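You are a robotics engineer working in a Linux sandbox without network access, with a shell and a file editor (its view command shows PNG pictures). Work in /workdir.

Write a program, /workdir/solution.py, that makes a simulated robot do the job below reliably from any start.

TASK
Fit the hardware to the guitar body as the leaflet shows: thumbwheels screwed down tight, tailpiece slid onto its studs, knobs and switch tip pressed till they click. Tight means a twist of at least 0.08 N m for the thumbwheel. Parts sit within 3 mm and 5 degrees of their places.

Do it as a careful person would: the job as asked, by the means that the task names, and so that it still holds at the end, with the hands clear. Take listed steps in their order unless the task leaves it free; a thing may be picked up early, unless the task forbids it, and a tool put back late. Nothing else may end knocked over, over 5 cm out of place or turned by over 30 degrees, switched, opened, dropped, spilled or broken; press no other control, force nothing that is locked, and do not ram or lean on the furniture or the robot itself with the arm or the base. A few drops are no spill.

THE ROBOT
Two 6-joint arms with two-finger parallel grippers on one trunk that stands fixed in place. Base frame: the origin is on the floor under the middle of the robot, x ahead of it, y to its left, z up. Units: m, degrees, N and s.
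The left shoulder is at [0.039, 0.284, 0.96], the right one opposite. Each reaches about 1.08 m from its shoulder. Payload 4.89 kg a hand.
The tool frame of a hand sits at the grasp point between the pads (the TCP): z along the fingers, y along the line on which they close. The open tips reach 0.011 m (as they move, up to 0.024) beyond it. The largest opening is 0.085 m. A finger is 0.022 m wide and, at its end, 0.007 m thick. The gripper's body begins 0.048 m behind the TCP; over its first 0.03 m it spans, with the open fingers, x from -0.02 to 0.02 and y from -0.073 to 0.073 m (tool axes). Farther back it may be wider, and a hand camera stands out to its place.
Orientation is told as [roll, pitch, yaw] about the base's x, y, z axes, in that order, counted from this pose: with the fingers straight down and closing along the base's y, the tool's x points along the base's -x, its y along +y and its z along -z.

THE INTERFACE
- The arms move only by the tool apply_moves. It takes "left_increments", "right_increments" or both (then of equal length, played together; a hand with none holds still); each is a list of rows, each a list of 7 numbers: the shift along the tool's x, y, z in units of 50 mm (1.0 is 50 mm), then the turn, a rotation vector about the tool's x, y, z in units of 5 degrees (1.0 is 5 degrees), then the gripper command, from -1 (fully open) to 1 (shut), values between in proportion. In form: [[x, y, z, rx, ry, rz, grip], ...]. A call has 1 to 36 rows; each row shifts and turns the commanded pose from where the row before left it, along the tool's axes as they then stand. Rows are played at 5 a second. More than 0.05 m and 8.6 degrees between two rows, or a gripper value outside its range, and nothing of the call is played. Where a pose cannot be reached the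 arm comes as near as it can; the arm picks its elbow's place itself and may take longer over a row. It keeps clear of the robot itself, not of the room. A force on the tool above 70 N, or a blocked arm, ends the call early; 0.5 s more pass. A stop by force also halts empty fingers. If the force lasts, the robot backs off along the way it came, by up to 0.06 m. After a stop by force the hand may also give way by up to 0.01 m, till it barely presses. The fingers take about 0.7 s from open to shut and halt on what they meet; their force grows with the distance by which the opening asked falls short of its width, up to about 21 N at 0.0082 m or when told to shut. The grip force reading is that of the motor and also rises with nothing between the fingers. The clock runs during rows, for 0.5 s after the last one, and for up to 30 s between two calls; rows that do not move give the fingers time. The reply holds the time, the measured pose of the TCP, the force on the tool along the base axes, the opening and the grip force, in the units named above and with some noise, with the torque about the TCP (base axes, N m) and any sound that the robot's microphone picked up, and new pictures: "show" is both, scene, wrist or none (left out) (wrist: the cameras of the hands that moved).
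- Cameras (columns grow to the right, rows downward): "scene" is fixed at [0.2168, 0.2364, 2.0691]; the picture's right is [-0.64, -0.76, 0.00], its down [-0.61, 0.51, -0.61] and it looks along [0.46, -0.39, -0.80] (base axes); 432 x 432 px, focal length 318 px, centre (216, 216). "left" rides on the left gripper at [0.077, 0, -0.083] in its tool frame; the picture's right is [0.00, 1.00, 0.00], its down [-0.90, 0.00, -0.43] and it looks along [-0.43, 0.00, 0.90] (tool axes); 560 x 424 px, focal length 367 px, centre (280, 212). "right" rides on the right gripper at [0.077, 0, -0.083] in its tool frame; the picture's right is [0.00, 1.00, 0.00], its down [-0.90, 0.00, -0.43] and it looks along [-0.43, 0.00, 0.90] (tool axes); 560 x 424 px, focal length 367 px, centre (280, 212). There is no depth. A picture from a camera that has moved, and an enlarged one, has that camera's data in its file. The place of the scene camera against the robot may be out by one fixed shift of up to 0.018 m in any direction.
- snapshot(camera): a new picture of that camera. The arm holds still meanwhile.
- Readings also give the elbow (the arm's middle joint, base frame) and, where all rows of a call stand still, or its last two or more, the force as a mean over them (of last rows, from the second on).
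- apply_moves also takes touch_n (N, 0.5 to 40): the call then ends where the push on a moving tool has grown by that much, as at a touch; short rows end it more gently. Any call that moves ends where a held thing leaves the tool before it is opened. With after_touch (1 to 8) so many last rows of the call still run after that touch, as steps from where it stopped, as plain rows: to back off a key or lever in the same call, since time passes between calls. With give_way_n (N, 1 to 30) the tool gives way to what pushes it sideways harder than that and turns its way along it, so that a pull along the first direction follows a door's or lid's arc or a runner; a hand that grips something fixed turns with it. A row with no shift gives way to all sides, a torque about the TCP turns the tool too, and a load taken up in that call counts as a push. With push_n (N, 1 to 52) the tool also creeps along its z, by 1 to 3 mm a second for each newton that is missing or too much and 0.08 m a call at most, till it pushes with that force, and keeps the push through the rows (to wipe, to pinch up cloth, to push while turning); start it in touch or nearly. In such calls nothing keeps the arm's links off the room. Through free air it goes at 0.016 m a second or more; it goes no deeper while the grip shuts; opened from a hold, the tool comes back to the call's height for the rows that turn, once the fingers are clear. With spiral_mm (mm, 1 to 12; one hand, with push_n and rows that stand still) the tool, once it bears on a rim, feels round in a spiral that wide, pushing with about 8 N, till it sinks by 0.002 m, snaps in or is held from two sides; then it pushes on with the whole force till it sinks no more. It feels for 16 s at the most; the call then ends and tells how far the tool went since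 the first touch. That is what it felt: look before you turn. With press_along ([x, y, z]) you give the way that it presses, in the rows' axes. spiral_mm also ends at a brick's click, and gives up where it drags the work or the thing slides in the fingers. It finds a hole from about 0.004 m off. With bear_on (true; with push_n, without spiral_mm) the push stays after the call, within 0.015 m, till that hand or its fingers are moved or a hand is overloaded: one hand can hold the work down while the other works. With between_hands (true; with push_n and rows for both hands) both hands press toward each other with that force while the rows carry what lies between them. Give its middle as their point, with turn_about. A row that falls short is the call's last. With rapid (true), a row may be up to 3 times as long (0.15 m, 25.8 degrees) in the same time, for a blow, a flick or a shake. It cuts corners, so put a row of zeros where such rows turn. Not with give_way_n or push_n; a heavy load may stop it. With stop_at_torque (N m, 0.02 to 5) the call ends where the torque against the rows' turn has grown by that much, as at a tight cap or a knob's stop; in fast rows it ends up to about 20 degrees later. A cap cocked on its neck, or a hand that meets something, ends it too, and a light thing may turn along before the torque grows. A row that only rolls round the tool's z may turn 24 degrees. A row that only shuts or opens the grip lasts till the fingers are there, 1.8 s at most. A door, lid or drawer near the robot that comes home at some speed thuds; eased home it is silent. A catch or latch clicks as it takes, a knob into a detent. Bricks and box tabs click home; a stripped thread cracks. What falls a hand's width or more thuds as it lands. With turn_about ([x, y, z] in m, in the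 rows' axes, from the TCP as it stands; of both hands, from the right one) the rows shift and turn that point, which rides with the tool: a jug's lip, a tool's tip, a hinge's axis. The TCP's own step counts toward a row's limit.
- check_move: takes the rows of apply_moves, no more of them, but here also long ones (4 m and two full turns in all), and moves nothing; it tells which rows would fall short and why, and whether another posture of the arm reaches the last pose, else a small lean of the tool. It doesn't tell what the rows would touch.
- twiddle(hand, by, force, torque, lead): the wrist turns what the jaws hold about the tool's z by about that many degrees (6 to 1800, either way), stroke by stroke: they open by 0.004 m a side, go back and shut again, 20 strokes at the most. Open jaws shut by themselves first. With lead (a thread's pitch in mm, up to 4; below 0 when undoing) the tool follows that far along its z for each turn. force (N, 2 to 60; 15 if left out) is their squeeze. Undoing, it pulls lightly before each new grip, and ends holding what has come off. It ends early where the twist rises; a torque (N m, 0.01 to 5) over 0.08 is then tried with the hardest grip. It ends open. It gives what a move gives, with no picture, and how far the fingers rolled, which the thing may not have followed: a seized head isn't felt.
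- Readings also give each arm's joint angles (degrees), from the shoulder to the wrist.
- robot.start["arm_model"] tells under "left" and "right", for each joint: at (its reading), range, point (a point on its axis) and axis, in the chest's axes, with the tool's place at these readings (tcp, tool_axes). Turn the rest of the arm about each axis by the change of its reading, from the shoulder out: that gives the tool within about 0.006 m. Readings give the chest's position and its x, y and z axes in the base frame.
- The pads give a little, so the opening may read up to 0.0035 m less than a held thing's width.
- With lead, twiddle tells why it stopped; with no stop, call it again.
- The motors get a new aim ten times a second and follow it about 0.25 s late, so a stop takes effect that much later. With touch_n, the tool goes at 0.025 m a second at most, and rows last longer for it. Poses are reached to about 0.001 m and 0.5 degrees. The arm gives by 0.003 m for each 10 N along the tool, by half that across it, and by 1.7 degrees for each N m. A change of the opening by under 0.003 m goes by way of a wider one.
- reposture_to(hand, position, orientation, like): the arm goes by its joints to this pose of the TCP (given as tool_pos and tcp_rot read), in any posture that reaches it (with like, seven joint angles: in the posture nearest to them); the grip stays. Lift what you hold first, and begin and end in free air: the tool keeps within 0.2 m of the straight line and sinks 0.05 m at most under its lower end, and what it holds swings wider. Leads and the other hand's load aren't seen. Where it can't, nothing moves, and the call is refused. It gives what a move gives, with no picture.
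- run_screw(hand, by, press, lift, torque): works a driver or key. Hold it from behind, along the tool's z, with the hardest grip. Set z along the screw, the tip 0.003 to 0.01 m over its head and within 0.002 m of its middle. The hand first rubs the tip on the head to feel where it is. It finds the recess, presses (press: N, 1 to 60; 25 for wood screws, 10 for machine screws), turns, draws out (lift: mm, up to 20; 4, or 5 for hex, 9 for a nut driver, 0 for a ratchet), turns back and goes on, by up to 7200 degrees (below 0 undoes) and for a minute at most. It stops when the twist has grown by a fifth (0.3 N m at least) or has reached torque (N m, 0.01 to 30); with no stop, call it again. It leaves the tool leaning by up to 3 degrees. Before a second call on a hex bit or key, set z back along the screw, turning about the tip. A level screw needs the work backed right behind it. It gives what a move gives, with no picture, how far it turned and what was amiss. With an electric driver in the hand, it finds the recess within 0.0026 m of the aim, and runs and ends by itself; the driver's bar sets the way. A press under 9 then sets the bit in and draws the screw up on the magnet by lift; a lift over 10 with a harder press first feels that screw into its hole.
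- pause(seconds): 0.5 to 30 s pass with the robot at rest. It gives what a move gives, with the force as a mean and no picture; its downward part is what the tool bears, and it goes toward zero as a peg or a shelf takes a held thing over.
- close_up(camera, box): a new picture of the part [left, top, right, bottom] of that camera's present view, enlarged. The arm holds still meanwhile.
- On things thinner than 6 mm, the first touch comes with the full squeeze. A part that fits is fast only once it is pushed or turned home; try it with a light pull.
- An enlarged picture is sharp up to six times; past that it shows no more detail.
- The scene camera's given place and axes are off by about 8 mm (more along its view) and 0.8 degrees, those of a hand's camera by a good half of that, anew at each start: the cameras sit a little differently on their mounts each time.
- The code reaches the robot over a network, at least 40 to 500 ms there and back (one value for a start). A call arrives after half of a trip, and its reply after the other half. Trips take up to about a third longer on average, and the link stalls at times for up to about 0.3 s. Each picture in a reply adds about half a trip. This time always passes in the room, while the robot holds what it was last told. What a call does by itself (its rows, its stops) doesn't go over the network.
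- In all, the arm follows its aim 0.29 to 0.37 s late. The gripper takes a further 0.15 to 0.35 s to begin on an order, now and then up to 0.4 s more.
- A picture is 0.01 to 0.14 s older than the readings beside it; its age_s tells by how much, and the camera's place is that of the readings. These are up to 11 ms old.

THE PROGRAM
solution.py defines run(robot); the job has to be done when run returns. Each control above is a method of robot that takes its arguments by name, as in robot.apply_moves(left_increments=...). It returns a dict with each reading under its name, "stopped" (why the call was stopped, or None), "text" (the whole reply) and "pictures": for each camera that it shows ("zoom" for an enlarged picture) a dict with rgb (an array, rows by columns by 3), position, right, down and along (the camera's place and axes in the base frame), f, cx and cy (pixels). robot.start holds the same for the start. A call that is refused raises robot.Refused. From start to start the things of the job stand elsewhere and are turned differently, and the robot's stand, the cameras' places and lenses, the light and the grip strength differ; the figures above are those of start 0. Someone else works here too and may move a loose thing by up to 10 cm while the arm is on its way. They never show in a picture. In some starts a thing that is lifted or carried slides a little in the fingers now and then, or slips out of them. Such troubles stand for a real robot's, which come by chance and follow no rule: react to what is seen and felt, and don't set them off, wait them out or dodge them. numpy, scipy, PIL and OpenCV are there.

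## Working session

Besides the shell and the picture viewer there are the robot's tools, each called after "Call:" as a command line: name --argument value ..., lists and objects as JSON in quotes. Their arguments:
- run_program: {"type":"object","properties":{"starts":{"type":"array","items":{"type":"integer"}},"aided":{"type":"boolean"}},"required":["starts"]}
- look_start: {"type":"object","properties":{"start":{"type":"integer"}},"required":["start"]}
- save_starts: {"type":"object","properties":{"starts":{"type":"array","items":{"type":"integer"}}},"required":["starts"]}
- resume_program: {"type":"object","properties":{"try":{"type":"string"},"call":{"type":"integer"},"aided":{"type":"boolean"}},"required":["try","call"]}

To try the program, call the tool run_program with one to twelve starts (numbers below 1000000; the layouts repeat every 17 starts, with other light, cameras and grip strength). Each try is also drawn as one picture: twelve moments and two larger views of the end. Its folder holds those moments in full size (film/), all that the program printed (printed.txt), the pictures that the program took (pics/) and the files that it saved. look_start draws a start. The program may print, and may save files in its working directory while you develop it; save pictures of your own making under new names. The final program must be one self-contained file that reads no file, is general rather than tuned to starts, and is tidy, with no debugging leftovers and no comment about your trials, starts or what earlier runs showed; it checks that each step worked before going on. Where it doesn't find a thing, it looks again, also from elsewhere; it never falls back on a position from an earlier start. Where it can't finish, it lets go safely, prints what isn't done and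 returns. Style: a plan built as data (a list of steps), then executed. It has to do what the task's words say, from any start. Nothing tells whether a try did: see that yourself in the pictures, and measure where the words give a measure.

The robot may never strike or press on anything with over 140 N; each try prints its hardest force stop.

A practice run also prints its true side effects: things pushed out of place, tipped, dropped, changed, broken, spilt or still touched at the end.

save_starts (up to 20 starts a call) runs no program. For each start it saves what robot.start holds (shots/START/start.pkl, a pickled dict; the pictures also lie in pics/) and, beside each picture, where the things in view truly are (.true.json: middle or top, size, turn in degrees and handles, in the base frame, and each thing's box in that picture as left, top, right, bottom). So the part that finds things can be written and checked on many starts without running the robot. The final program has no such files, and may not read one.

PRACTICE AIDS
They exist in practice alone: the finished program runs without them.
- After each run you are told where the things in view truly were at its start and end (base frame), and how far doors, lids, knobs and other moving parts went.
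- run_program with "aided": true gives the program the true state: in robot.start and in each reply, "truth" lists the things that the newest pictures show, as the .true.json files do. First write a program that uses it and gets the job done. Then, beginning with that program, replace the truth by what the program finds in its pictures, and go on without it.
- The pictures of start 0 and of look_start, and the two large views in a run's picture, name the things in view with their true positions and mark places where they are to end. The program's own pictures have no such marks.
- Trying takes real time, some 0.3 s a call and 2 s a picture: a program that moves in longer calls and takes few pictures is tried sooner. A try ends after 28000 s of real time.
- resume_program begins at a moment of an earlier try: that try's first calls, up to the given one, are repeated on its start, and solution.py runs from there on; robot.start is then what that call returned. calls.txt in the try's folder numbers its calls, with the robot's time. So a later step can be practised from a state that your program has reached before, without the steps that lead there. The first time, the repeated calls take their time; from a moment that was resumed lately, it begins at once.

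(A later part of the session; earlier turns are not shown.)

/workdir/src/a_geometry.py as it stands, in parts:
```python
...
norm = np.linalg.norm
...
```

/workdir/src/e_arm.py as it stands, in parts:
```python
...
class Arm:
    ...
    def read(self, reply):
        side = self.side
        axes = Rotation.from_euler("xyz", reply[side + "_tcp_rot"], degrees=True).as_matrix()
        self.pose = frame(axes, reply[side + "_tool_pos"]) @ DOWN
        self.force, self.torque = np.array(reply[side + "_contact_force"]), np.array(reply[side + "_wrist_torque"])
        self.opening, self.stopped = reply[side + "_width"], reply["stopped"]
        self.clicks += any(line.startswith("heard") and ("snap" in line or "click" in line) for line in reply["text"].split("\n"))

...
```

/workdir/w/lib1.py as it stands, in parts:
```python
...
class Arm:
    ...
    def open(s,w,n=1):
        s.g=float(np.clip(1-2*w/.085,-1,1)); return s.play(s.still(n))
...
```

Call:
run_program --starts '[54,55,56,57,59,60,61,64,65,66,67]'

```text
start 54: the program ran to its end; ended at 1444 s after 596 calls; force stops 0; side effects: none; picture: runs/020_start54/film.png
truly, at the start (base frame, m): cream pickup middle [0.621, 0.374, 0.767], turned 55.0 degrees; black pickup middle [0.728, 0.476, 0.762], turned -131.0 degrees; silver pickup middle [0.785, 0.357, 0.767], turned -112.0 degrees; saddle bridge middle [0.887, -0.234, 0.761], turned 131.0 degrees; tailpiece middle [0.589, -0.04, 0.747], turned 179.0 degrees; thumbwheel middle [0.655, -0.205, 0.765], turned -90.0 degrees; thumbwheel middle [0.655, -0.275, 0.765], turned -90.0 degrees; dome knob middle [0.593, -0.337, 0.749], turned -44.0 degrees; dome knob middle [0.651, -0.359, 0.75], turned -5.0 degrees; switch tip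 middle [0.582, -0.297, 0.749], turned 135.0 degrees; guitar body middle [0.835, 0.065, 0.786], turned -90.0 degrees; blue kit board middle [0.805, 0.06, 0.753], turned -90.0 degrees
truly, at the end (base frame, m): cream pickup middle [0.836, -0.04, 0.795], turned 90.0 degrees; black pickup middle [0.837, 0.008, 0.795], turned -90.0 degrees; silver pickup middle [0.836, 0.055, 0.795], turned -90.0 degrees; saddle bridge middle [0.835, 0.117, 0.814], turned 90.0 degrees; tailpiece middle [0.836, 0.167, 0.804], turned -90.0 degrees; thumbwheel middle [0.799, 0.118, 0.804], turned -44.0 degrees; thumbwheel middle [0.873, 0.118, 0.804], turned -31.0 degrees; dome knob middle [0.737, 0.199, 0.809], turned -36.0 degrees; switch tip middle [0.926, -0.06, 0.812], turned -150.0 degrees
second knob: the knob has moved
second knob: the knob is not where it was
All the hardware is fitted.
real 1648 cpu 152 sim 1443.4 pics 160

start 55: the program ran to its end; ended at 1622 s after 621 calls; force stops 0; side effects: none; picture: runs/020_start55/film.png
truly, at the start (base frame, m): cream pickup middle [0.807, 0.26, 0.767], turned 87.0 degrees; black pickup middle [0.782, 0.374, 0.753], turned 92.0 degrees; silver pickup middle [0.685, 0.216, 0.767], turned -153.0 degrees; saddle bridge middle [0.809, -0.323, 0.761], turned 52.0 degrees; tailpiece middle [0.651, -0.31, 0.749], turned -20.0 degrees; thumbwheel middle [0.705, -0.305, 0.765], turned -90.0 degrees; thumbwheel middle [0.705, -0.375, 0.765], turned -90.0 degrees; dome knob middle [0.676, -0.21, 0.763], turned 6.0 degrees; dome knob middle [0.959, -0.395, 0.763], turned -105.0 degrees; switch tip middle [0.652, -0.404, 0.749], turned 131.0 degrees
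truly, at the end (base frame, m): cream pickup middle [0.885, -0.14, 0.795], turned 89.0 degrees; black pickup middle [0.885, -0.092, 0.795], turned 90.0 degrees; silver pickup middle [0.885, -0.044, 0.795], turned 90.0 degrees; saddle bridge middle [0.886, 0.018, 0.814], turned 90.0 degrees; tailpiece middle [0.885, 0.068, 0.804], turned -90.0 degrees; thumbwheel middle [0.848, 0.018, 0.804], turned -29.0 degrees; thumbwheel middle [0.922, 0.018, 0.804], turned -129.0 degrees; dome knob middle [0.78, 0.035, 0.809], turned 69.0 degrees; dome knob middle [0.788, 0.1, 0.809], turned -28.0 degrees; switch tip middle [0.975, -0.16, 0.812], turned 145.0 degrees
tailpiece: the tailpiece did not slide on
second knob: the knob slipped out
second knob: the knob is not where it was
All the hardware is fitted.
real 1990 cpu 200 sim 1622.3 pics 163

start 56: the program ran to its end; ended at 1370 s after 520 calls; force stops 0; side effects: none; picture: runs/020_start56/film.png
truly, at the start (base frame, m): cream pickup middle [0.654, 0.527, 0.762], turned -36.0 degrees; black pickup middle [0.812, 0.382, 0.767], turned -101.0 degrees; silver pickup middle [0.755, 0.495, 0.767], turned 18.0 degrees; saddle bridge middle [0.85, -0.153, 0.761], turned -92.0 degrees; tailpiece middle [0.597, -0.27, 0.749], turned -173.0 degrees; thumbwheel middle [0.655, -0.155, 0.765], turned -90.0 degrees; thumbwheel middle [0.655, -0.225, 0.765], turned -90.0 degrees; dome knob middle [0.715, -0.298, 0.749], turned 75.0 degrees; dome knob middle [0.677, -0.271, 0.763], turned 100.0 degrees; switch tip middle [0.584, 0.025, 0.749], turned -127.0 degrees; guitar body middle [0.835, 0.115, 0.786], turned -90.0 degrees
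truly, at the end (base frame, m): cream pickup middle [0.835, 0.01, 0.795], turned -90.0 degrees; black pickup middle [0.835, 0.058, 0.795], turned -90.0 degrees; silver pickup middle [0.835, 0.106, 0.795], turned 90.0 degrees; saddle bridge middle [0.836, 0.168, 0.814], turned -90.0 degrees; tailpiece middle [0.835, 0.218, 0.804], turned -90.0 degrees; thumbwheel middle [0.798, 0.168, 0.804], turned -29.0 degrees; thumbwheel middle [0.872, 0.168, 0.804], turned -30.0 degrees; dome knob middle [0.737, 0.25, 0.809], turned -177.0 degrees; switch tip middle [0.925, -0.01, 0.812], turned -38.0 degrees
All the hardware is fitted.
real 1589 cpu 141 sim 1370.1 pics 133

start 57: the program ran to its end; ended at 1341 s after 487 calls; force stops 0; side effects: none; picture: runs/020_start57/film.png
truly, at the start (base frame, m): cream pickup middle [0.633, 0.199, 0.767], turned 28.0 degrees; black pickup middle [0.661, 0.495, 0.753], turned -112.0 degrees; silver pickup middle [0.778, 0.422, 0.767], turned -152.0 degrees; saddle bridge middle [0.84, -0.178, 0.761], turned -89.0 degrees; tailpiece middle [0.759, -0.328, 0.761], turned 178.0 degrees; thumbwheel middle [0.655, -0.205, 0.765], turned -90.0 degrees; thumbwheel middle [0.655, -0.275, 0.765], turned -90.0 degrees; dome knob middle [0.645, -0.161, 0.763], turned 57.0 degrees; dome knob middle [0.655, -0.015, 0.763], turned 88.0 degrees; switch tip middle [0.819, -0.323, 0.763], turned -70.0 degrees; guitar body middle [0.835, 0.065, 0.786], turned -90.0 degrees; blue kit board middle [0.805, 0.06, 0.753], turned -90.0 degrees
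truly, at the end (base frame, m): cream pickup middle [0.836, -0.041, 0.795], turned 90.0 degrees; black pickup middle [0.835, 0.009, 0.795], turned -90.0 degrees; silver pickup middle [0.835, 0.057, 0.795], turned -90.0 degrees; saddle bridge middle [0.835, 0.117, 0.814], turned -90.0 degrees; tailpiece middle [0.835, 0.168, 0.804], turned -90.0 degrees; thumbwheel middle [0.798, 0.118, 0.804], turned -45.0 degrees; thumbwheel middle [0.872, 0.118, 0.804], turned -19.0 degrees; dome knob middle [0.737, 0.2, 0.809], turned 116.0 degrees; dome knob middle [0.73, 0.135, 0.809], turned 149.0 degrees; switch tip middle [0.925, -0.06, 0.812], turned 11.0 degrees
All the hardware is fitted.
real 1726 cpu 167 sim 1340.5 pics 133

start 59: the program ran to its end; ended at 1986 s after 723 calls; force stops 0; side effects: none; picture: runs/020_start59/film.png
truly, at the start (base frame, m): cream pickup middle [0.795, 0.264, 0.767], turned 80.0 degrees; black pickup middle [0.621, 0.19, 0.767], turned 159.0 degrees; silver pickup middle [0.695, 0.458, 0.753], turned -1.0 degrees; saddle bridge middle [0.905, -0.331, 0.761], turned 29.0 degrees; tailpiece middle [0.765, -0.408, 0.757], turned 177.0 degrees; thumbwheel middle [0.655, -0.255, 0.765], turned -90.0 degrees; thumbwheel middle [0.655, -0.325, 0.765], turned -90.0 degrees; dome knob middle [0.599, -0.031, 0.749], turned 66.0 degrees; dome knob middle [0.689, -0.367, 0.763], turned -70.0 degrees; switch tip middle [0.647, -0.401, 0.749], turned -99.0 degrees; guitar body middle [0.835, 0.015, 0.786], turned -90.0 degrees
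truly, at the end (base frame, m): cream pickup middle [0.833, -0.091, 0.795], turned 91.0 degrees; black pickup middle [0.833, -0.042, 0.795], turned -90.0 degrees; silver pickup middle [0.834, 0.005, 0.795], turned 90.0 degrees; saddle bridge middle [0.833, 0.067, 0.814], turned 90.0 degrees; tailpiece middle [0.834, 0.117, 0.804], turned -90.0 degrees; thumbwheel middle [0.796, 0.067, 0.804], turned -9.0 degrees; thumbwheel middle [0.87, 0.067, 0.804], turned 1.0 degrees; dome knob middle [0.728, 0.084, 0.809], turned 92.0 degrees; dome knob middle [0.735, 0.149, 0.809], turned 6.0 degrees
truly, parts that move: white gift box right side turns from 90 (shut) to 0 (open) degrees: -0 at the start, -0 to -0 on the way, -0 at the end; white gift box right back ear turns from 90 (shut) to 0 (open) degrees: 0 at the start, 0 to 0 on the way, 0 at the end; white gift box right lid wing turns from 90 (shut) to 0 (open) degrees: 0 at the start, 0 to 0 on the way, 0 at the end
switch tip: the fingers met something at the switch tip
switch tip: the fingers met something at the switch tip
second knob: the knob is out of a fingertip's reach
second knob: the knob is out of a fingertip's reach
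All the hardware is fitted.
real 2377 cpu 322 sim 1985.8 pics 212

start 60: the program ran to its end; ended at 1282 s after 500 calls; force stops 0; side effects: none; picture: runs/020_start60/film.png
truly, at the start (base frame, m): cream pickup middle [0.775, 0.286, 0.767], turned -176.0 degrees; black pickup middle [0.699, 0.41, 0.753], turned 3.0 degrees; silver pickup middle [0.624, 0.106, 0.767], turned 19.0 degrees; saddle bridge middle [0.894, -0.394, 0.761], turned -9.0 degrees; tailpiece middle [0.617, -0.135, 0.761], turned 59.0 degrees; thumbwheel middle [0.655, -0.305, 0.765], turned -90.0 degrees; thumbwheel middle [0.655, -0.375, 0.765], turned -90.0 degrees; dome knob middle [0.674, -0.456, 0.75], turned -176.0 degrees; dome knob middle [0.874, -0.315, 0.763], turned 67.0 degrees; switch tip middle [0.592, -0.295, 0.749], turned -50.0 degrees; guitar body middle [0.835, -0.035, 0.786], turned -90.0 degrees; blue kit board middle [0.805, -0.04, 0.753], turned -90.0 degrees
truly, at the end (base frame, m): cream pickup middle [0.835, -0.14, 0.795], turned -90.0 degrees; black pickup middle [0.834, -0.092, 0.795], turned 90.0 degrees; silver pickup middle [0.834, -0.043, 0.795], turned 90.0 degrees; saddle bridge middle [0.835, 0.018, 0.814], turned 90.0 degrees; tailpiece middle [0.834, 0.068, 0.804], turned -90.0 degrees; thumbwheel middle [0.798, 0.018, 0.804], turned -15.0 degrees; thumbwheel middle [0.872, 0.018, 0.804], turned 1.0 degrees; dome knob middle [0.737, 0.1, 0.809], turned 33.0 degrees; dome knob middle [0.73, 0.035, 0.809], turned 142.0 degrees; switch tip middle [0.925, -0.16, 0.812], turned 10.0 degrees
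tailpiece: the tailpiece has moved
All the hardware is fitted.
real 1476 cpu 139 sim 1281.5 pics 127

start 61: the program ran to its end; ended at 1583 s after 615 calls; force stops 0; side effects: none; picture: runs/020_start61/film.png
truly, at the start (base frame, m): cream pickup middle [0.755, 0.254, 0.767], turned -84.0 degrees; black pickup middle [0.649, 0.116, 0.753], turned -174.0 degrees; silver pickup middle [0.781, 0.327, 0.767], turned -54.0 degrees; saddle bridge middle [0.916, -0.383, 0.766], turned -124.0 degrees; tailpiece middle [0.648, -0.341, 0.747], turned -8.0 degrees; thumbwheel middle [0.705, -0.305, 0.765], turned -90.0 degrees; thumbwheel middle [0.705, -0.375, 0.765], turned -90.0 degrees; dome knob middle [0.97, -0.292, 0.763], turned -91.0 degrees; dome knob middle [0.919, -0.286, 0.763], turned -85.0 degrees; switch tip middle [0.629, -0.219, 0.749], turned 143.0 degrees
truly, at the end (base frame, m): cream pickup middle [0.885, -0.14, 0.795], turned -90.0 degrees; black pickup middle [0.885, -0.092, 0.795], turned -90.0 degrees; silver pickup middle [0.885, -0.044, 0.795], turned 90.0 degrees; saddle bridge middle [0.885, 0.018, 0.814], turned -91.0 degrees; tailpiece middle [0.885, 0.067, 0.804], turned -90.0 degrees; thumbwheel middle [0.848, 0.018, 0.804], turned -30.0 degrees; thumbwheel middle [0.922, 0.018, 0.804], turned -14.0 degrees; dome knob middle [0.786, 0.099, 0.809], turned -46.0 degrees; dome knob middle [0.78, 0.034, 0.809], turned -22.0 degrees
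All the hardware is fitted.
real 1968 cpu 234 sim 1582.6 pics 156

start 64: the program ran to its end; ended at 1685 s after 592 calls; force stops 0; side effects: none; picture: runs/020_start64/film.png
truly, at the start (base frame, m): cream pickup middle [0.628, 0.375, 0.767], turned -57.0 degrees; black pickup middle [0.781, 0.3, 0.767], turned -141.0 degrees; silver pickup middle [0.642, 0.269, 0.767], turned -74.0 degrees; saddle bridge middle [0.809, -0.287, 0.767], turned -166.0 degrees; tailpiece middle [0.766, -0.398, 0.757], turned 66.0 degrees; thumbwheel middle [0.655, -0.255, 0.765], turned -90.0 degrees; thumbwheel middle [0.655, -0.325, 0.765], turned -90.0 degrees; dome knob middle [0.622, -0.412, 0.749], turned -21.0 degrees; dome knob middle [0.876, -0.298, 0.763], turned -153.0 degrees; switch tip middle [0.606, -0.331, 0.749], turned 161.0 degrees
truly, at the end (base frame, m): cream pickup middle [0.834, -0.09, 0.795], turned 91.0 degrees; black pickup middle [0.834, -0.043, 0.795], turned -90.0 degrees; silver pickup middle [0.835, 0.006, 0.795], turned -90.0 degrees; saddle bridge middle [0.835, 0.068, 0.814], turned 90.0 degrees; tailpiece middle [0.835, 0.117, 0.804], turned -90.0 degrees; thumbwheel middle [0.798, 0.068, 0.804], turned -15.0 degrees; thumbwheel middle [0.872, 0.067, 0.804], turned -1.0 degrees; dome knob middle [0.737, 0.15, 0.809], turned 67.0 degrees; dome knob middle [0.73, 0.085, 0.809], turned -78.0 degrees
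All the hardware is fitted.
real 2250 cpu 305 sim 1684.6 pics 170

start 65: the program ran to its end; ended at 1452 s after 561 calls; force stops 0; side effects: none; picture: runs/020_start65/film.png
truly, at the start (base frame, m): cream pickup middle [0.779, 0.293, 0.767], turned 69.0 degrees; black pickup middle [0.808, 0.402, 0.767], turned -31.0 degrees; silver pickup middle [0.665, 0.226, 0.766], turned -111.0 degrees; saddle bridge middle [0.892, -0.331, 0.765], turned -108.0 degrees; tailpiece middle [0.733, -0.41, 0.749], turned 105.0 degrees; thumbwheel middle [0.705, -0.255, 0.765], turned -90.0 degrees; thumbwheel middle [0.705, -0.325, 0.765], turned -90.0 degrees; dome knob middle [0.691, 0.017, 0.763], turned -99.0 degrees; dome knob middle [0.648, -0.286, 0.749], turned -166.0 degrees; switch tip middle [0.873, -0.219, 0.763], turned 120.0 degrees
truly, at the end (base frame, m): cream pickup middle [0.885, -0.09, 0.795], turned 90.0 degrees; black pickup middle [0.885, -0.042, 0.795], turned 90.0 degrees; silver pickup middle [0.885, 0.006, 0.795], turned -90.0 degrees; saddle bridge middle [0.886, 0.068, 0.814], turned -90.0 degrees; tailpiece middle [0.885, 0.118, 0.804], turned -90.0 degrees; thumbwheel middle [0.848, 0.068, 0.804], turned 16.0 degrees; thumbwheel middle [0.922, 0.068, 0.804], turned 15.0 degrees; dome knob middle [0.78, 0.085, 0.809], turned -56.0 degrees; dome knob middle [0.787, 0.15, 0.809], turned -133.0 degrees
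silver pickup: the pickup has moved
All the hardware is fitted.
real 1726 cpu 187 sim 1451.8 pics 135

start 66: the program ran to its end; ended at 1547 s after 562 calls; force stops 0; side effects: none; picture: runs/020_start66/film.png
truly, at the start (base frame, m): cream pickup middle [0.832, 0.277, 0.767], turned 58.0 degrees; black pickup middle [0.673, 0.315, 0.764], turned -164.0 degrees; silver pickup middle [0.654, 0.088, 0.762], turned 154.0 degrees; saddle bridge middle [0.939, -0.399, 0.764], turned 93.0 degrees; tailpiece middle [0.803, -0.474, 0.761], turned -76.0 degrees; thumbwheel middle [0.705, -0.355, 0.765], turned -90.0 degrees; thumbwheel middle [0.705, -0.425, 0.765], turned -90.0 degrees; dome knob middle [0.691, -0.122, 0.763], turned -112.0 degrees; dome knob middle [0.819, -0.412, 0.763], turned -74.0 degrees; switch tip middle [0.656, -0.506, 0.749], turned -19.0 degrees
truly, at the end (base frame, m): cream pickup middle [0.885, -0.19, 0.795], turned -90.0 degrees; black pickup middle [0.884, -0.142, 0.795], turned 90.0 degrees; silver pickup middle [0.885, -0.094, 0.795], turned -90.0 degrees; saddle bridge middle [0.884, -0.033, 0.814], turned 90.0 degrees; tailpiece middle [0.885, 0.017, 0.804], turned -90.0 degrees; thumbwheel middle [0.848, -0.032, 0.804], turned -29.0 degrees; dome knob middle [0.78, -0.015, 0.809], turned -51.0 degrees; dome knob middle [0.786, 0.05, 0.809], turned -1.0 degrees
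bridge: the fingers missed the bridge
All the hardware is fitted.
real 1866 cpu 213 sim 1547.3 pics 154

start 67: the program ran to its end; ended at 1570 s after 598 calls; force stops 0; side effects: none; picture: runs/020_start67/film.png
truly, at the start (base frame, m): cream pickup middle [0.73, 0.363, 0.767], turned -90.0 degrees; black pickup middle [0.8, 0.482, 0.753], turned 80.0 degrees; silver pickup middle [0.637, 0.232, 0.755], turned 5.0 degrees; saddle bridge middle [0.967, -0.274, 0.761], turned 90.0 degrees; tailpiece middle [0.884, -0.344, 0.758], turned -55.0 degrees; thumbwheel middle [0.705, -0.205, 0.765], turned -90.0 degrees; thumbwheel middle [0.705, -0.275, 0.765], turned -90.0 degrees; dome knob middle [0.706, 0.089, 0.763], turned -106.0 degrees; dome knob middle [0.634, -0.073, 0.749], turned -176.0 degrees; switch tip middle [0.92, -0.202, 0.763], turned 140.0 degrees
truly, at the end (base frame, m): cream pickup middle [0.883, -0.04, 0.795], turned -90.0 degrees; black pickup middle [0.883, 0.009, 0.795], turned 90.0 degrees; silver pickup middle [0.884, 0.057, 0.795], turned -90.0 degrees; saddle bridge middle [0.885, 0.118, 0.814], turned 90.0 degrees; tailpiece middle [0.884, 0.168, 0.804], turned -90.0 degrees; thumbwheel middle [0.847, 0.118, 0.804], turned -45.0 degrees; thumbwheel middle [0.921, 0.118, 0.804], turned -29.0 degrees; dome knob middle [0.786, 0.2, 0.809], turned -116.0 degrees
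All the hardware is fitted.
real 2057 cpu 231 sim 1570.3 pics 165
```

```bash
cd /workdir; cat > w/sum.py <<'E'
import sys,glob,re,numpy as np
for f in sorted(glob.glob('/workdir/runs/%s*/spy.txt'%sys.argv[1])):
    L=open(f).read().split('\n'); last={}; step=None; tight=[]; snaps=0; F=0; col=[]
    for l in L:
        if '=====' in l: step=l.split('===== ')[1]
        m=re.search(r'REVIEW .*? \[(.*?)\].* tilt(\d+) fast (\w+)',l)
        if m: last[step]=(np.array(m[1].split(),float),m[2],m[3])
        m=re.search(r'tighten (\S+)$',l)
        if m and '>>' in l: tight.append(m[1])
        snaps+='heard' in l and 'snap' in l
        m=re.search(r' F\[(.*?)\]',l)
        if m: F=max(F,np.linalg.norm(np.array(m[1].split(','),float)))
        m=re.search(r"MAKE_OUT.*'pickup'.*bright (\S+) sd (\S+) warm (.*?)'",l)
        if m: col.append('%s/%s/%s'%m.groups())
    print(f.split('/')[3],'tight',tight,'snaps',snaps,'Fmax %.0f'%F,'none',sum('MAKE_OUT' in l and 'None' in l for l in L),[l.strip()[3:] for l in L if 'INSPECT' in l],sorted(col[:3]))
    print('    ',' '.join('%s%s'%(v[0][2],'' if v[1]=='0' else '/t'+v[1]) for v in last.values()))
E
python w/sum.py 020; grep -n '>>' runs/020_start59/spy.txt | grep -v 'sites\|agreement' | sed -n '/===== switch tip/,$p' | cut -c1-150
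```

```text
020_start54 tight ['0.170', '0.183'] snaps 3 Fmax 12 none 1 ["INSPECT ['cream pickup']"] ['-0.02/0.32/0.26', '-0.67/0.40/0.30', '0.58/0.38/0.50']
     7.3 7.3 15.8 8.5 -1.0 -1.0 -1.0 16.1 12.5 12.5
020_start55 tight ['0.196', '0.194'] snaps 3 Fmax 13 none 5 ['INSPECT []'] ['-0.79/0.27/0.29', '0.00/0.24/0.27', '0.47/0.48/0.48']
     7.3 7.3 15.8 8.3 -1.0 -1.0 -1.0 16.1 12.8 12.8
020_start56 tight ['0.193', '0.190'] snaps 3 Fmax 7 none 2 ['INSPECT []'] ['-0.16/0.19/0.29', '-0.72/0.34/0.29', '0.23/0.43/0.49']
     8.1 7.3 16.6 8.1 -1.0 -1.0 -1.0 16.1 12.7 12.8
020_start57 tight ['0.187', '0.200'] snaps 3 Fmax 11 none 4 ["INSPECT ['cream pickup']"] ['-0.77/0.31/0.26', '0.01/0.20/0.36', '0.79/0.34/0.50']
     7.3 7.9 16.4 8.5 -1.0 -1.6 -1.0 16.1 13.0 12.7
020_start59 tight ['0.145', '0.218'] snaps 3 Fmax 17 none 9 ["INSPECT ['bridge']"] ['-0.17/0.24/0.20', '-0.82/0.28/0.28', '0.34/0.53/0.48']
     8.3 7.6 16.3 8.5 -1.0 -1.0 -1.0 16.1 12.3 12.4
020_start60 tight ['0.187', '0.150'] snaps 3 Fmax 9 none 0 ['INSPECT []'] ['-0.11/0.34/0.32', '-1.01/0.34/0.26', '0.35/0.45/0.49']
     7.3 8.0 16.5 8.3 -1.0 -1.0 -1.0 16.1 13.0 13.0
020_start61 tight ['0.157', '0.013', '0.007', '0.025', '0.194'] snaps 3 Fmax 24 none 6 ['INSPECT []'] ['-0.67/0.34/0.31', '0.15/0.27/0.26', '0.49/0.51/0.45']
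     7.3 8.2 16.7 8.9 -1.0 -1.7 -1.0 16.1 13.0 13.2
020_start64 tight ['0.193', '0.227'] snaps 3 Fmax 13 none 10 ['INSPECT []'] ['-0.12/0.17/0.21', '-0.69/0.30/0.28', '0.42/0.42/0.50']
     7.3 7.3 15.8 8.3 -1.0 -1.0 -1.0 16.1 12.6 12.6
020_start65 tight ['0.090', '0.181', '0.153'] snaps 3 Fmax 17 none 0 ['INSPECT []'] ['-0.13/0.36/0.33', '-1.02/0.24/0.28', '0.53/0.26/0.47']
     7.3 7.3 16.5 9.3 -1.0 -1.0 -1.0 16.1 12.8 12.9
020_start66 tight ['0.183', '0.176'] snaps 3 Fmax 15 none 4 ['INSPECT []'] ['-0.38/0.24/0.40', '-1.10/0.26/0.29', '0.14/0.40/0.51']
     8.1 8.1 16.6 8.3 -1.0 -1.0 -1.0 16.1 12.7 12.7
020_start67 tight ['0.187', '0.147'] snaps 3 Fmax 8 none 7 ['INSPECT []'] ['-0.08/0.30/0.46', '-0.98/0.31/0.28', '0.19/0.50/0.49']
     8.1 7.3 16.6 9.1 -1.0 -1.4 -1.0 16.1 12.7 12.9
681:    >> ===== switch tip
682:    >> PICK switch tip right [ 359.5 -185.4  -47. ] r[-0.  -0.  89.5] tilt0 cost 1.1 cant 0 lean 8 open 7 tip [ 0.  -1.  -0.1]
690:    >> TROUBLE the fingers met something at the switch tip
691:    >> ===== switch tip
698:    >>   best switch tip 3 [ 359.9 -186.   -46.5] r[-0.2  0.1 89.6] tilt0 e44 m0.18 a0.75
699:    >> REVIEW switch tip [ 359.9 -186.   -47. ] r[-0.   0.  90.7] tilt0 fast False
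700:    >> PICK switch tip right [ 359.9 -186.   -47. ] r[-0.   0.  90.7] tilt0 cost 1.5 cant 0 lean 8 open 7 tip [ 0.   5.  -0.1]
707:    >> TROUBLE the fingers met something at the switch tip
708:    >> ===== switch tip
715:    >>   best switch tip 3 [ 359.6 -186.2  -46.4] r[-0.1 -0.2 91.3] tilt0 e41 m0.18 a0.71
716:    >> REVIEW switch tip [ 359.7 -186.3  -47. ] r[-0.  -0.  94.3] tilt0 fast False
717:    >> PICK switch tip right [ 359.7 -186.3  -47. ] r[-0.  -0.  94.3] tilt0 cost 1.8 cant 0 lean 16 open 7 tip [ 0.  -5.9  0.7]
728:    >>   sight switch tip [ 0.  -0.  -0.1] [-0.   0.8  0. ] a0.66
732:    >>   descend [-1.2 -0.2  4.8]
734:    >>   descend [-1.  -0.2  2. ]
737:    >> ===== switch tip
744:    >>   best switch tip 3 [68.4 88.5 18.9] r[ -0.6   0.3 149.4] tilt0 e41 m0.22 a0.72
745:    >> REVIEW switch tip [68.5 88.5 18.9] r[ -0.    0.  148.7] tilt0 fast False
751:    >> ===== switch tip
758:    >>   best switch tip 3 [68.7 88.6 16.2] r[-0.8  1.2 -0.6] tilt1 e43 m0.25 a0.73
759:    >> REVIEW switch tip [68.7 88.6 16.1] r[-0.   0.  -1.1] tilt0 fast True
760:    >> ===== first knob
761:    >> PICK knob right [ -10.5 -235.7  -46.3] r[-0.  -0.  92.5] tilt0 cost 1.0 cant 0 lean 0 open 7 tip [-0.   0.  -0.3]
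772:    >>   sight knob [-1.8  0.   2. ] [-0.   9.2 -0. ] a0.61
776:    >>   descend [-0.4 -0.2 12.2]
780:    >> ===== first knob
788:    >>   best knob 3 [-126.3 -107.    12.3] r[ -0.    0.3 119.4] tilt0 e78 m0.41 a0.75
789:    >> REVIEW knob [-126.3 -107.    12.3] r[  0.   -0.  118.2] tilt0 fast True
790:    >> ===== second knob
791:    >> PICK knob right [ 325.5 -143.9  -32.3] r[ 0.  -0.  88.5] tilt0 cost 1.0 cant 0 lean 0 open 7 tip [ 0.   0.  -0.3]
803:    >>   sight knob [ 0.1 -0.  -0. ] [-0.  1.  0.] a0.48
807:    >>   descend [-0.3  0.5 10.7]
811:    >> ===== second knob
819:    >>   best knob 3 [-191.2 -100.4   12.4] r[  0.    0.3 165. ] tilt0 e84 m0.39 a0.79
820:    >> REVIEW knob [-191.1 -100.3   12.5] r[  0.    0.  164.8] tilt0 fast True
821:    >> TROUBLE the knob is out of a fingertip's reach
822:    >> ===== second knob
829:    >>   best knob 3 [-191.4 -100.2   12.4] r[  0.2   0.  164.8] tilt0 e89 m0.39 a0.83
830:    >> REVIEW knob [-191.3 -100.2   12.4] r[  0.    0.  165.2] tilt0 fast True
831:    >> TROUBLE the knob is out of a fingertip's reach
832:    >> ===== second knob
839:    >>   best knob 3 [-191.3 -100.    12.4] r[  0.4   0.2 165.5] tilt0 e86 m0.42 a0.80
840:    >> REVIEW knob [-191.3 -100.    12.4] r[  0.    0.  164.9] tilt0 fast True
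855:    >> INSPECT ['bridge']
856:    >> ===== bridge
864:    >>   best bridge 3 [-109.2   -2.5   16.5] r[-0.1 -0.6  0.2] tilt1 e139 m0.59 a0.64
865:    >> REVIEW bridge [-109.2   -2.5   16.5] r[-0.  -0.   0.2] tilt0 fast False
871:    >> ===== bridge
878:    >>   best bridge 3 [-108.9   -2.1   16.2] r[-0.1 -1.1  0.3] tilt1 e130 m0.56 a0.63
879:    >> REVIEW bridge [-109.    -2.1   16.1] r[-0.   0.   0.2] tilt0 fast False
885:    >> ===== bridge
892:    >>   best bridge 3 [-108.9   -2.2   16.5] r[-0.1 -0.5  0.2] tilt1 e129 m0.56 a0.61
893:    >> REVIEW bridge [-109.    -2.2   16.5] r[0.  0.  0.2] tilt0 fast False
899:    >> ===== bridge
906:    >>   best bridge 3 [-108.9   -2.5   16.2] r[-0.2 -1.5  0.3] tilt1 e125 m0.59 a0.61
907:    >> REVIEW bridge [-109.    -2.5   16.2] r[0.  0.  0.3] tilt0 fast False
913:    >> ===== bridge
920:    >>   best bridge 3 [-108.8   -2.1   16.5] r[-0.2 -1.3  0.2] tilt1 e125 m0.57 a0.61
921:    >> REVIEW bridge [-108.9   -2.    16.5] r[-0.  -0.   0.2] tilt0 fast False
927:    >> ===== bridge
934:    >>   best bridge 3 [-108.8   -2.1   16.4] r[-0.1 -0.7  0.2] tilt1 e118 m0.53 a0.58
935:    >> REVIEW bridge [-108.8   -2.1   16.4] r[-0.  -0.   0.2] tilt0 fast False
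941:    >> ===== bridge
948:    >>   best bridge 3 [-109.1   -2.1   16.1] r[-0.1 -0.2  0.2] tilt0 e137 m0.63 a0.65
949:    >> REVIEW bridge [-109.1   -2.1   16.1] r[-0.  -0.   0.2] tilt0 fast False
955:    >> ===== bridge
962:    >>   best bridge 3 [-108.6   -1.9   16.3] r[-0.1 -3.7  0.3] tilt4 e121 m0.58 a0.60
963:    >> REVIEW bridge [-109.    -1.9   16.3] r[-0.  -0.   0.3] tilt0 fast False
```

View /workdir/runs/020_start59/film.png

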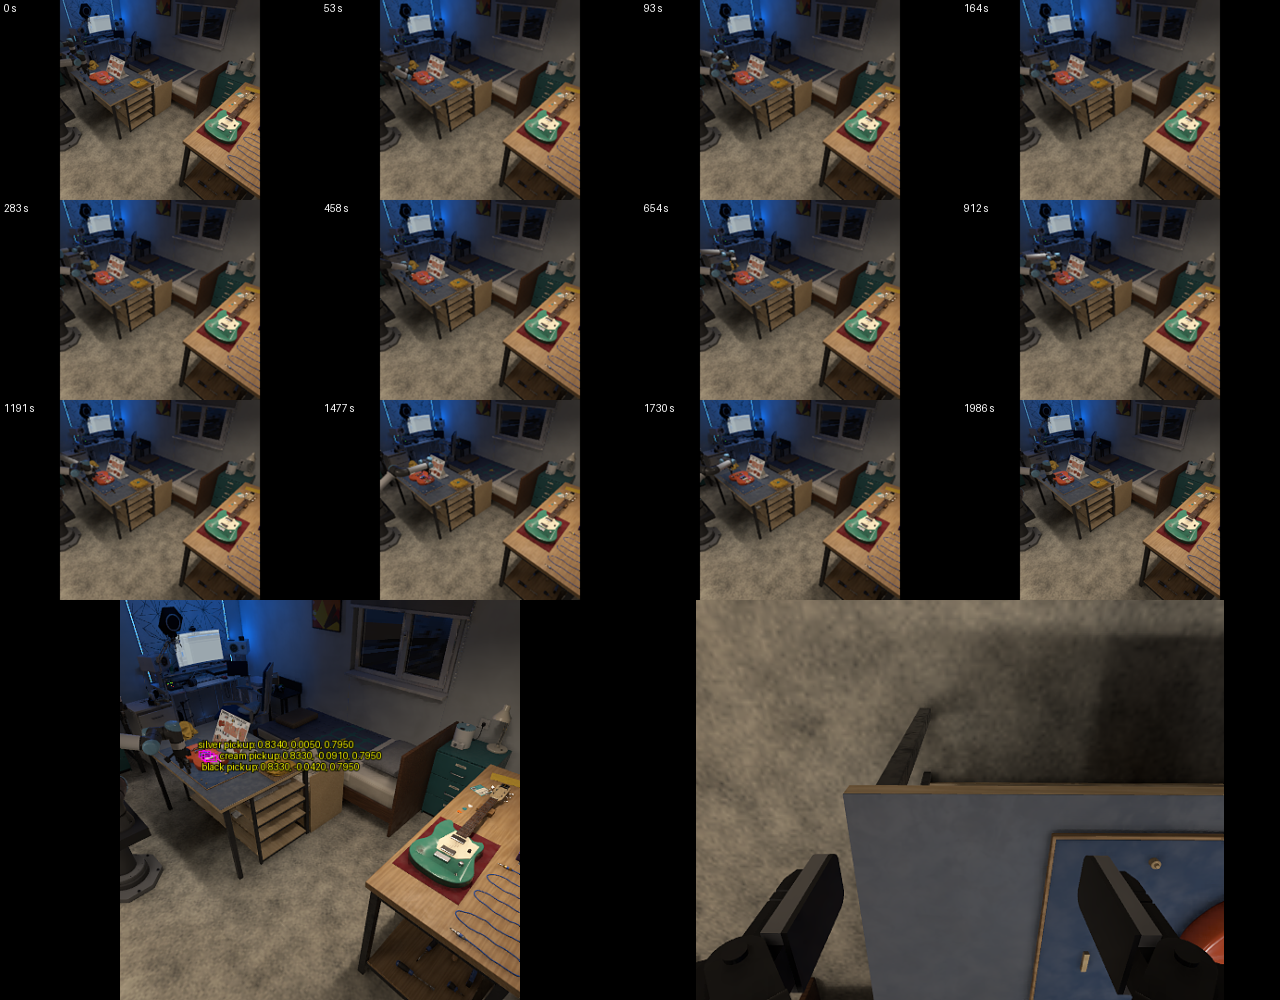

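```bash
cd /workdir; f=runs/020_start59/spy.txt; grep 'REVIEW\|=====' $f | uniq | cut -c8-75 | head -34 | paste - - | cut -c1-150; sed -n '683,690p;701,707p' $f | cut -c1-200 | grep -v close_up; echo; python - <<'E'
import re,glob,numpy as np,collections
for f in sorted(glob.glob('/workdir/runs/020*/spy.txt')):
    out=[]
    for l in open(f):
        m=re.search(r'#(\d+) \S+ (\S+) .* F\[(.*?)\]',l)
        if m:
            F=np.array(m[3].split(','),float)
            if np.linalg.norm(F[:2])>5.5: out.append('%s:%s%s'%(m[1],m[2].split('<')[0]+'<'+m[2].split('<')[1],F.round().astype(int).tolist()))
    print(f[19:26],' '.join(out).replace(', ',',')[:600])
E
```

```text
===== near thumbwheel	REVIEW thumbwheel [-110.1  -37.4   13.5] r[ -0.   0. 165.] tilt0 fas
===== near thumbwheel	REVIEW thumbwheel [-109.4  -37.4    8.3] r[-0.  -0.   1.6] tilt0 fas
===== far thumbwheel	REVIEW thumbwheel [-109.9   36.9   13.8] r[   0.    -0.  -179.9] til
===== far thumbwheel	REVIEW thumbwheel [-109.4   35.5    7.6] r[-0.  -0.   1.3] tilt0 fas
===== bridge	REVIEW bridge [-108.9   -2.4   16.4] r[  -0.    -0.  -179.6] tilt0 f
===== bridge	REVIEW bridge [-108.9   -2.    16.6] r[-0.  -0.   0.5] tilt0 fast Fa
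===== bridge	REVIEW bridge [-108.9   -2.1   16.2] r[-0.  -0.   0.4] tilt0 fast Fa
===== bridge	REVIEW bridge [-109.3   -2.1   16.1] r[0.  0.  0.3] tilt0 fast False
===== bridge	REVIEW bridge [-109.2   -2.    16.4] r[-0.  -0.   0.5] tilt0 fast Fa
===== tailpiece	REVIEW tailpiece [-159.1   -1.4    8.5] r[-0.   0.   0.1] tilt0 fast
===== silver pickup	REVIEW pickup [-47.6  -0.7  -1. ] r[   0.    -0.  -179.2] tilt0 fast
===== black pickup	REVIEW pickup [ 0.7 -0.  -1. ] r[  -0.   -0. -180.] tilt0 fast False
===== cream pickup	REVIEW pickup [48.4 -1.1 -1. ] r[   0.     0.  -179.4] tilt0 fast Fa
===== switch tip	REVIEW switch tip [ 359.9 -186.   -47. ] r[-0.   0.  90.7] tilt0 fas
===== switch tip	REVIEW switch tip [ 359.7 -186.3  -47. ] r[-0.  -0.  94.3] tilt0 fas
===== switch tip	REVIEW switch tip [68.5 88.5 18.9] r[ -0.    0.  148.7] tilt0 fast F
===== switch tip	REVIEW switch tip [68.7 88.6 16.1] r[-0.   0.  -1.1] tilt0 fast True
#518 1556.4 travel<pick_up<pick_up r n36 [ 671.8 -351.   816. ] [-5.4, -8.9, -51.1] F[0.1, -1.1, -0.4] T[-0.03, -0.03, 0.02] w25.8  | 
#519 1559.4 travel<pick_up<pick_up r n10 [ 646.6 -398.9  804.7] [0.0, -8.1, -91.0] F[-0.3, 0.5, 1.1] T[-0.02, -0.01, 0.01] w25.8  | 
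    >>   agreement pick_up 0.87 [ 360.1 -186.   -47. ] r[-0.  -0.  89.5] tilt0
#521 1561.1 line<pick_up<pick_up r n1 [ 646.2 -397.9  783.1] [0.0, -8.1, -91.0] F[-0.1, -0.8, -0.7] T[-0.02, -0.02, -0.01] w25.8  | 
#522 1562.6 line<pick_up<pick_up r n1 [ 648.4 -401.6  769.4] [0.0, -8.1, -90.5] F[-1.6, 0.2, -1.2] T[0.03, 0.0, 0.02] w25.8 {'touch_n': 4} | 
#523 1563.8 line<pick_up<pick_up r n1 [ 648.1 -399.3  803.7] [0.3, -7.8, -91.1] F[-0.9, 0.2, -0.1] T[-0.03, -0.02, 0.01] w25.8  | 
    >> TROUBLE the fingers met something at the switch tip
#530 1580.0 travel<pick_up<pick_up r n11 [ 647.1 -398.5  804.9] [0.1, 8.1, -89.4] F[0.5, -0.1, 0.6] T[0.03, -0.01, 0.01] w25.6  | 
    >>   agreement pick_up 0.84 [ 359.7 -185.9  -47. ] r[-0.   0.  90.5] tilt0
#532 1581.7 line<pick_up<pick_up r n1 [ 647.5 -398.8  784.2] [0.1, 8.1, -89.8] F[-0.5, 0.4, -0.1] T[0.01, 0.02, 0.01] w25.6  | 
#533 1583.2 line<pick_up<pick_up r n1 [ 646.7 -399.5  775.3] [0.2, 8.2, -89.8] F[0.6, -0.9, -0.4] T[0.01, 0.02, 0.01] w25.6 {'touch_n': 4} | stopped in row 1 (right hand): the force on the tool change
#534 1584.4 line<pick_up<pick_up r n1 [ 646.6 -400.8  803.7] [-0.1, 7.8, -89.4] F[-0.3, 0.0, -0.6] T[0.0, -0.01, 0.01] w25.6  | 
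    >> TROUBLE the fingers met something at the switch tip

tart54/ 374:line<slide_onto[0,6,-2] 415:rest<press[-6,6,8] 416:line<descend[-6,3,3] 437:rest<press[3,-7,9]
tart55/ 178:screw_down<advance[-4,4,0] 252:screw_down<advance[-6,2,-1] 270:screw_down<advance[-4,4,0] 418:line<slide_onto[0,7,-2] 485:rest<press[10,4,8]
tart56/ 361:line<slide_onto[0,6,0]
tart57/ 337:line<slide_onto[2,6,-2] 359:rest<press[1,-9,6]
tart59/ 208:screw_down<advance[-5,4,2] 211:screw_down<advance[-6,7,2] 214:screw_down<advance[-7,7,4] 217:screw_down<advance[-6,5,-2] 220:screw_down<advance[-8,7,6] 223:screw_down<advance[-8,7,1] 226:screw_down<advance[-12,10,7] 229:screw_down<advance[-4,10,-2] 232:screw_down<advance[-5,10,6] 235:screw_down<advance[2,7,-5] 238:screw_down<advance[1,6,5] 241:open_to<tighten[6,6,1] 242:line<tighten[8,7,-1] 243:line<tighten[7,7,-2] 244:line<tighten[8,3,-5] 245:line<tighten[7,3,-6] 282:screw_down<advance[-6,4,6] 285:screw_down<advance[-4,4,-5] 288:screw_down<advance[-5,5,1] 291:screw_down<advance[-9,3,4] 29
tart60/ 150:screw_down<advance[5,-4,1] 325:line<slide_onto[3,8,-2]
tart61/ 184:screw_down<advance[-6,0,0] 187:screw_down<advance[-10,7,4] 196:screw_down<advance[-5,4,-3] 199:screw_down<advance[-10,8,3] 202:screw_down<advance[-2,9,-10] 205:screw_down<advance[7,1,6] 208:screw_down<advance[4,-4,-5] 217:screw_down<advance[-8,4,4] 225:line<tighten[1,-6,0] 226:line<tighten[0,-6,0] 261:screw_down<advance[-6,-3,0] 264:screw_down<advance[-3,-8,1] 267:screw_down<advance[-5,-8,0] 270:screw_down<advance[-11,-6,3] 273:screw_down<advance[-5,-8,2] 280:line<tighten[10,7,5] 281:line<tighten[12,10,6] 282:line<tighten[9,13,6] 283:line<tighten[3,18,10] 284:line<tighten[4,19,11] 285:line
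tart64/ 354:rest<press[-10,-3,9] 443:line<slide_onto[-3,7,-1] 507:rest<press[1,7,5]
tart65/ 
tart66/ 238:screw_down<advance[3,6,0] 256:screw_down<advance[-7,-1,2] 262:screw_down<advance[5,5,2] 334:rest<press[14,0,7] 359:line<slide_onto[2,8,-2]
tart67/ 189:screw_down<advance[-7,4,1] 192:screw_down<advance[-5,2,3] 210:screw_down<advance[5,-2,0] 281:screw_down<advance[-6,1,3] 412:line<slide_onto[-2,8,-1] 484:rest<press[7,-3,4]
```

```bash
cd /workdir; f=runs/020_start55/spy.txt; n=$(grep -n 'did not slide' $f | head -1 | cut -d: -f1); sed -n "$((n-14)),$((n+1))p" $f | cut -c1-190; echo;  f=runs/020_start66/spy.txt; n=$(grep -n 'missed the' $f | head -1 | cut -d: -f1); sed -n "$((n-11)),$((n+1))p" $f | cut -c1-190; grep -A40 'missed the' $f | grep 'REVIEW\|PICK' | cut -c1-170; echo; grep -B9 -A3 'tighten 0.013' runs/020_start61/spy.txt | cut -c1-200
```

```text
#379 1089.2 open_to<grip<pick_up l n1 [715.2 -89.  780.2] [0.0, -8.1, -90.3] F[-0.6, -0.9, -1.0] T[0.02, 0.03, 0.01] w17.9  | 
#380 1090.3 rest<grip<pick_up l n1 [715.3 -89.  780.2] [0.0, -8.1, -90.3] F[-0.7, 0.0, 0.4] T[0.0, 0.01, 0.01] w17.9  | 
#381 1091.5 line<move<pick_up l n2 [716.2 -89.9 804.9] [0.0, -8.0, -90.3] F[-0.8, 0.0, -0.4] T[-0.01, 0.01, 0.0] w17.9  | 
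#382 1095.4 travel<carry<slide_onto l n14 [882.7  90.8 848.9] [0.1, -7.9, -0.2] F[0.7, -0.2, -0.1] T[-0.03, 0.01, -0.02] w17.9  | 
#383 None sight_load<check_load<carry close_up left pic98
    >>   sight tailpiece [-0.5 -0.   4.2] [ 0.  -1.3 -0. ] a0.49
#384 1097.0 line<carry<slide_onto l n1 [885.   90.  850.1] [-0.1, -6.9, -0.2] F[0.5, 0.3, -0.7] T[-0.01, -0.02, 0.01] w17.9  | 
#385 1098.1 line<slide_onto<advance l n1 [884.4  89.6 834.6] [-0.1, -7.0, -0.2] F[0.2, -0.3, -1.1] T[0.0, 0.0, -0.03] w17.9  | 
#386 1099.6 line<descend<slide_onto l n1 [885.3  89.3 825.5] [0.1, -6.9, -0.2] F[-0.8, 0.3, 1.5] T[0.0, -0.07, 0.03] w17.9 {'touch_n': 3} | stopped in row 1 (left hand): the force on the too
    >>   descend [ 0.3 -0.5  2.3]
#387 1100.8 line<slide_onto<advance l n1 [884.8  83.1 827.4] [0.1, -6.8, -0.7] F[0.2, 0.0, -1.8] T[0.0, 0.01, -0.02] w17.9  | 
#388 1102.3 line<slide_onto<advance l n1 [884.3  75.3 826.7] [0.1, -6.8, -0.7] F[-0.8, 0.3, -1.0] T[-0.01, -0.05, 0.02] w17.9 {'touch_n': 5} | stopped in row 1 (left hand): the force on the 
#389 1103.6 line<slide_onto<advance l n1 [885.1  74.8 826.8] [0.2, -6.7, -0.1] F[0.3, 0.0, -0.9] T[-0.01, -0.04, 0.0] w17.9 {'touch_n': 9} | stopped in row 1 (left hand): the force on the to
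#390 1104.6 line<slide_onto<advance l n1 [883.8  90.3 828.8] [-0.3, -6.8, -0.5] F[-0.6, 0.3, -0.7] T[-0.01, -0.01, 0.0] w17.9  | 
    >> TROUBLE the tailpiece did not slide on
#391 1105.7 rest<let_go<carry_out l n1 [883.8  90.2 828.7] [-0.3, -6.8, -0.5] F[0.4, -0.3, -0.7] T[0.02, -0.01, 0.0] w17.9  | 

    >> REVIEW thumbwheel [-109.9   36.6    8.1] r[-0.  -0.  -2.7] tilt0 fast True
    >> ===== bridge
    >> PICK bridge right [257.9  54.  -34. ] r[  0.8 -29.7   2.5] tilt30 cost 4.2 cant 16 lean 30 open 5 tip [ 0. -0.  1.]
#303 951.7 travel<pick_up<pick_up r n23 [ 937.6 -385.5  818.6] [-13.7, 0.1, 2.5] F[0.6, -0.1, 1.0] T[0.04, -0.02, 0.01] w24.6  | 
#304 None pick_up<pick_up<rearrange close_up right pic83
    >>   agreement pick_up 0.30 [259.3  53.4 -34. ] r[  0.2 -29.7   0.3] tilt30
#305 953.4 line<pick_up<pick_up r n1 [ 939.2 -391.8  796.1] [-13.7, 0.1, 2.5] F[0.0, -0.6, -0.3] T[0.0, 0.01, 0.04] w24.6  | 
#306 955.0 line<pick_up<pick_up r n1 [ 939.  -393.8  783.2] [-13.7, -0.4, 2.5] F[-0.6, 0.0, 0.1] T[-0.02, 0.0, -0.03] w24.6 {'touch_n': 4} | 
#307 957.0 open_to<grip<pick_up r n1 [ 939.6 -394.3  790.6] [-14.1, -0.6, 2.4] F[-1.5, -2.1, 12.1] T[-0.11, 0.08, -0.04] w0.1  | 
#308 958.1 rest<grip<pick_up r n1 [ 939.6 -394.3  790.6] [-14.1, -0.6, 2.4] F[-2.4, -3.0, 12.5] T[-0.1, 0.02, -0.04] w0.1  | 
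#309 960.1 open_to<grip<pick_up r n1 [ 939.9 -394.4  789.7] [-14.1, -0.6, 2.4] F[-0.2, -0.5, 0.0] T[-0.01, 0.02, 0.01] w24.8  | 
    >> TROUBLE the fingers missed the bridge
    >> ===== bridge
    >> REVIEW bridge [257.9  53.9 -36.3] r[-0. -0.  2.] tilt0 fast False
    >> PICK bridge right [257.9  53.9 -36.3] r[-0. -0.  2.] tilt0 cost 1.0 cant 0 lean 8 open 7 tip [0.  0.9 0.4]

#277 856.5 line<tighten<screw_down l n1 [918.9  18.8 825.8] [0.3, -32.3, 32.8] F[2.8, 0.9, -0.3] T[0.06, 0.03, -0.03] w20.7  | 
#278 857.6 line<tighten<screw_down l n1 [918.8  18.8 825.8] [0.2, -32.5, 30.5] F[1.5, 3.5, 2.9] T[0.12, 0.04, 0.02] w20.7  | 
#279 858.7 line<tighten<screw_down l n1 [919.2  19.  825.9] [0.2, -32.1, 27.5] F[2.3, 3.2, 3.0] T[0.1, -0.09, 0.03] w20.7  | 
#280 859.8 line<tighten<screw_down l n1 [919.1  18.9 825.9] [0.3, -32.2, 25.0] F[9.5, 6.6, 5.2] T[0.14, -0.18, 0.05] w20.7  | 
#281 860.9 line<tighten<screw_down l n1 [918.8  18.8 825.8] [0.3, -32.4, 22.3] F[12.4, 9.5, 5.5] T[0.2, -0.23, -0.03] w20.7  | 
#282 862.0 line<tighten<screw_down l n1 [916.5  17.7 825.6] [0.3, -32.2, 19.9] F[9.0, 13.2, 5.8] T[0.27, -0.22, 0.03] w20.4  | 
#283 863.0 line<tighten<screw_down l n1 [916.4  17.8 825.6] [0.3, -32.2, 17.0] F[3.1, 18.2, 10.4] T[0.4, -0.11, 0.1] w20.4  | 
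#284 864.0 line<tighten<screw_down l n1 [916.4  17.9 825.6] [0.3, -31.8, 14.3] F[4.0, 19.1, 10.7] T[0.4, -0.13, 0.05] w20.4  | 
#285 865.1 line<tighten<screw_down l n1 [915.5  16.9 825.3] [-0.2, -32.0, 11.9] F[3.9, 20.1, 13.1] T[0.45, -0.09, 0.1] w20.3  | 
    >>   tighten 0.013
#286 867.4 open_to<screw_down<advance l n1 [915.5  17.  825.3] [-0.2, -32.0, 11.8] F[-0.2, 0.4, -0.6] T[0.03, 0.01, -0.02] w31.5  | 
#287 868.8 screw_down<advance<advance l n3 [915.    7.4 821.3] [-0.1, -31.6, 35.0] F[1.9, 8.2, 10.8] T[0.32, 0.0, -0.05] w32.2  | 
#288 870.2 screw_down<advance<advance l n16 [912.5  11.3 822.3] [0.3, -31.5, 35.1] F[-5.7, 6.6, 3.5] T[0.04, 0.05, 0.07] w20.2 {'stop_at_torque': 0.14} | stopped in row 3 (left hand): the torque grew 
```

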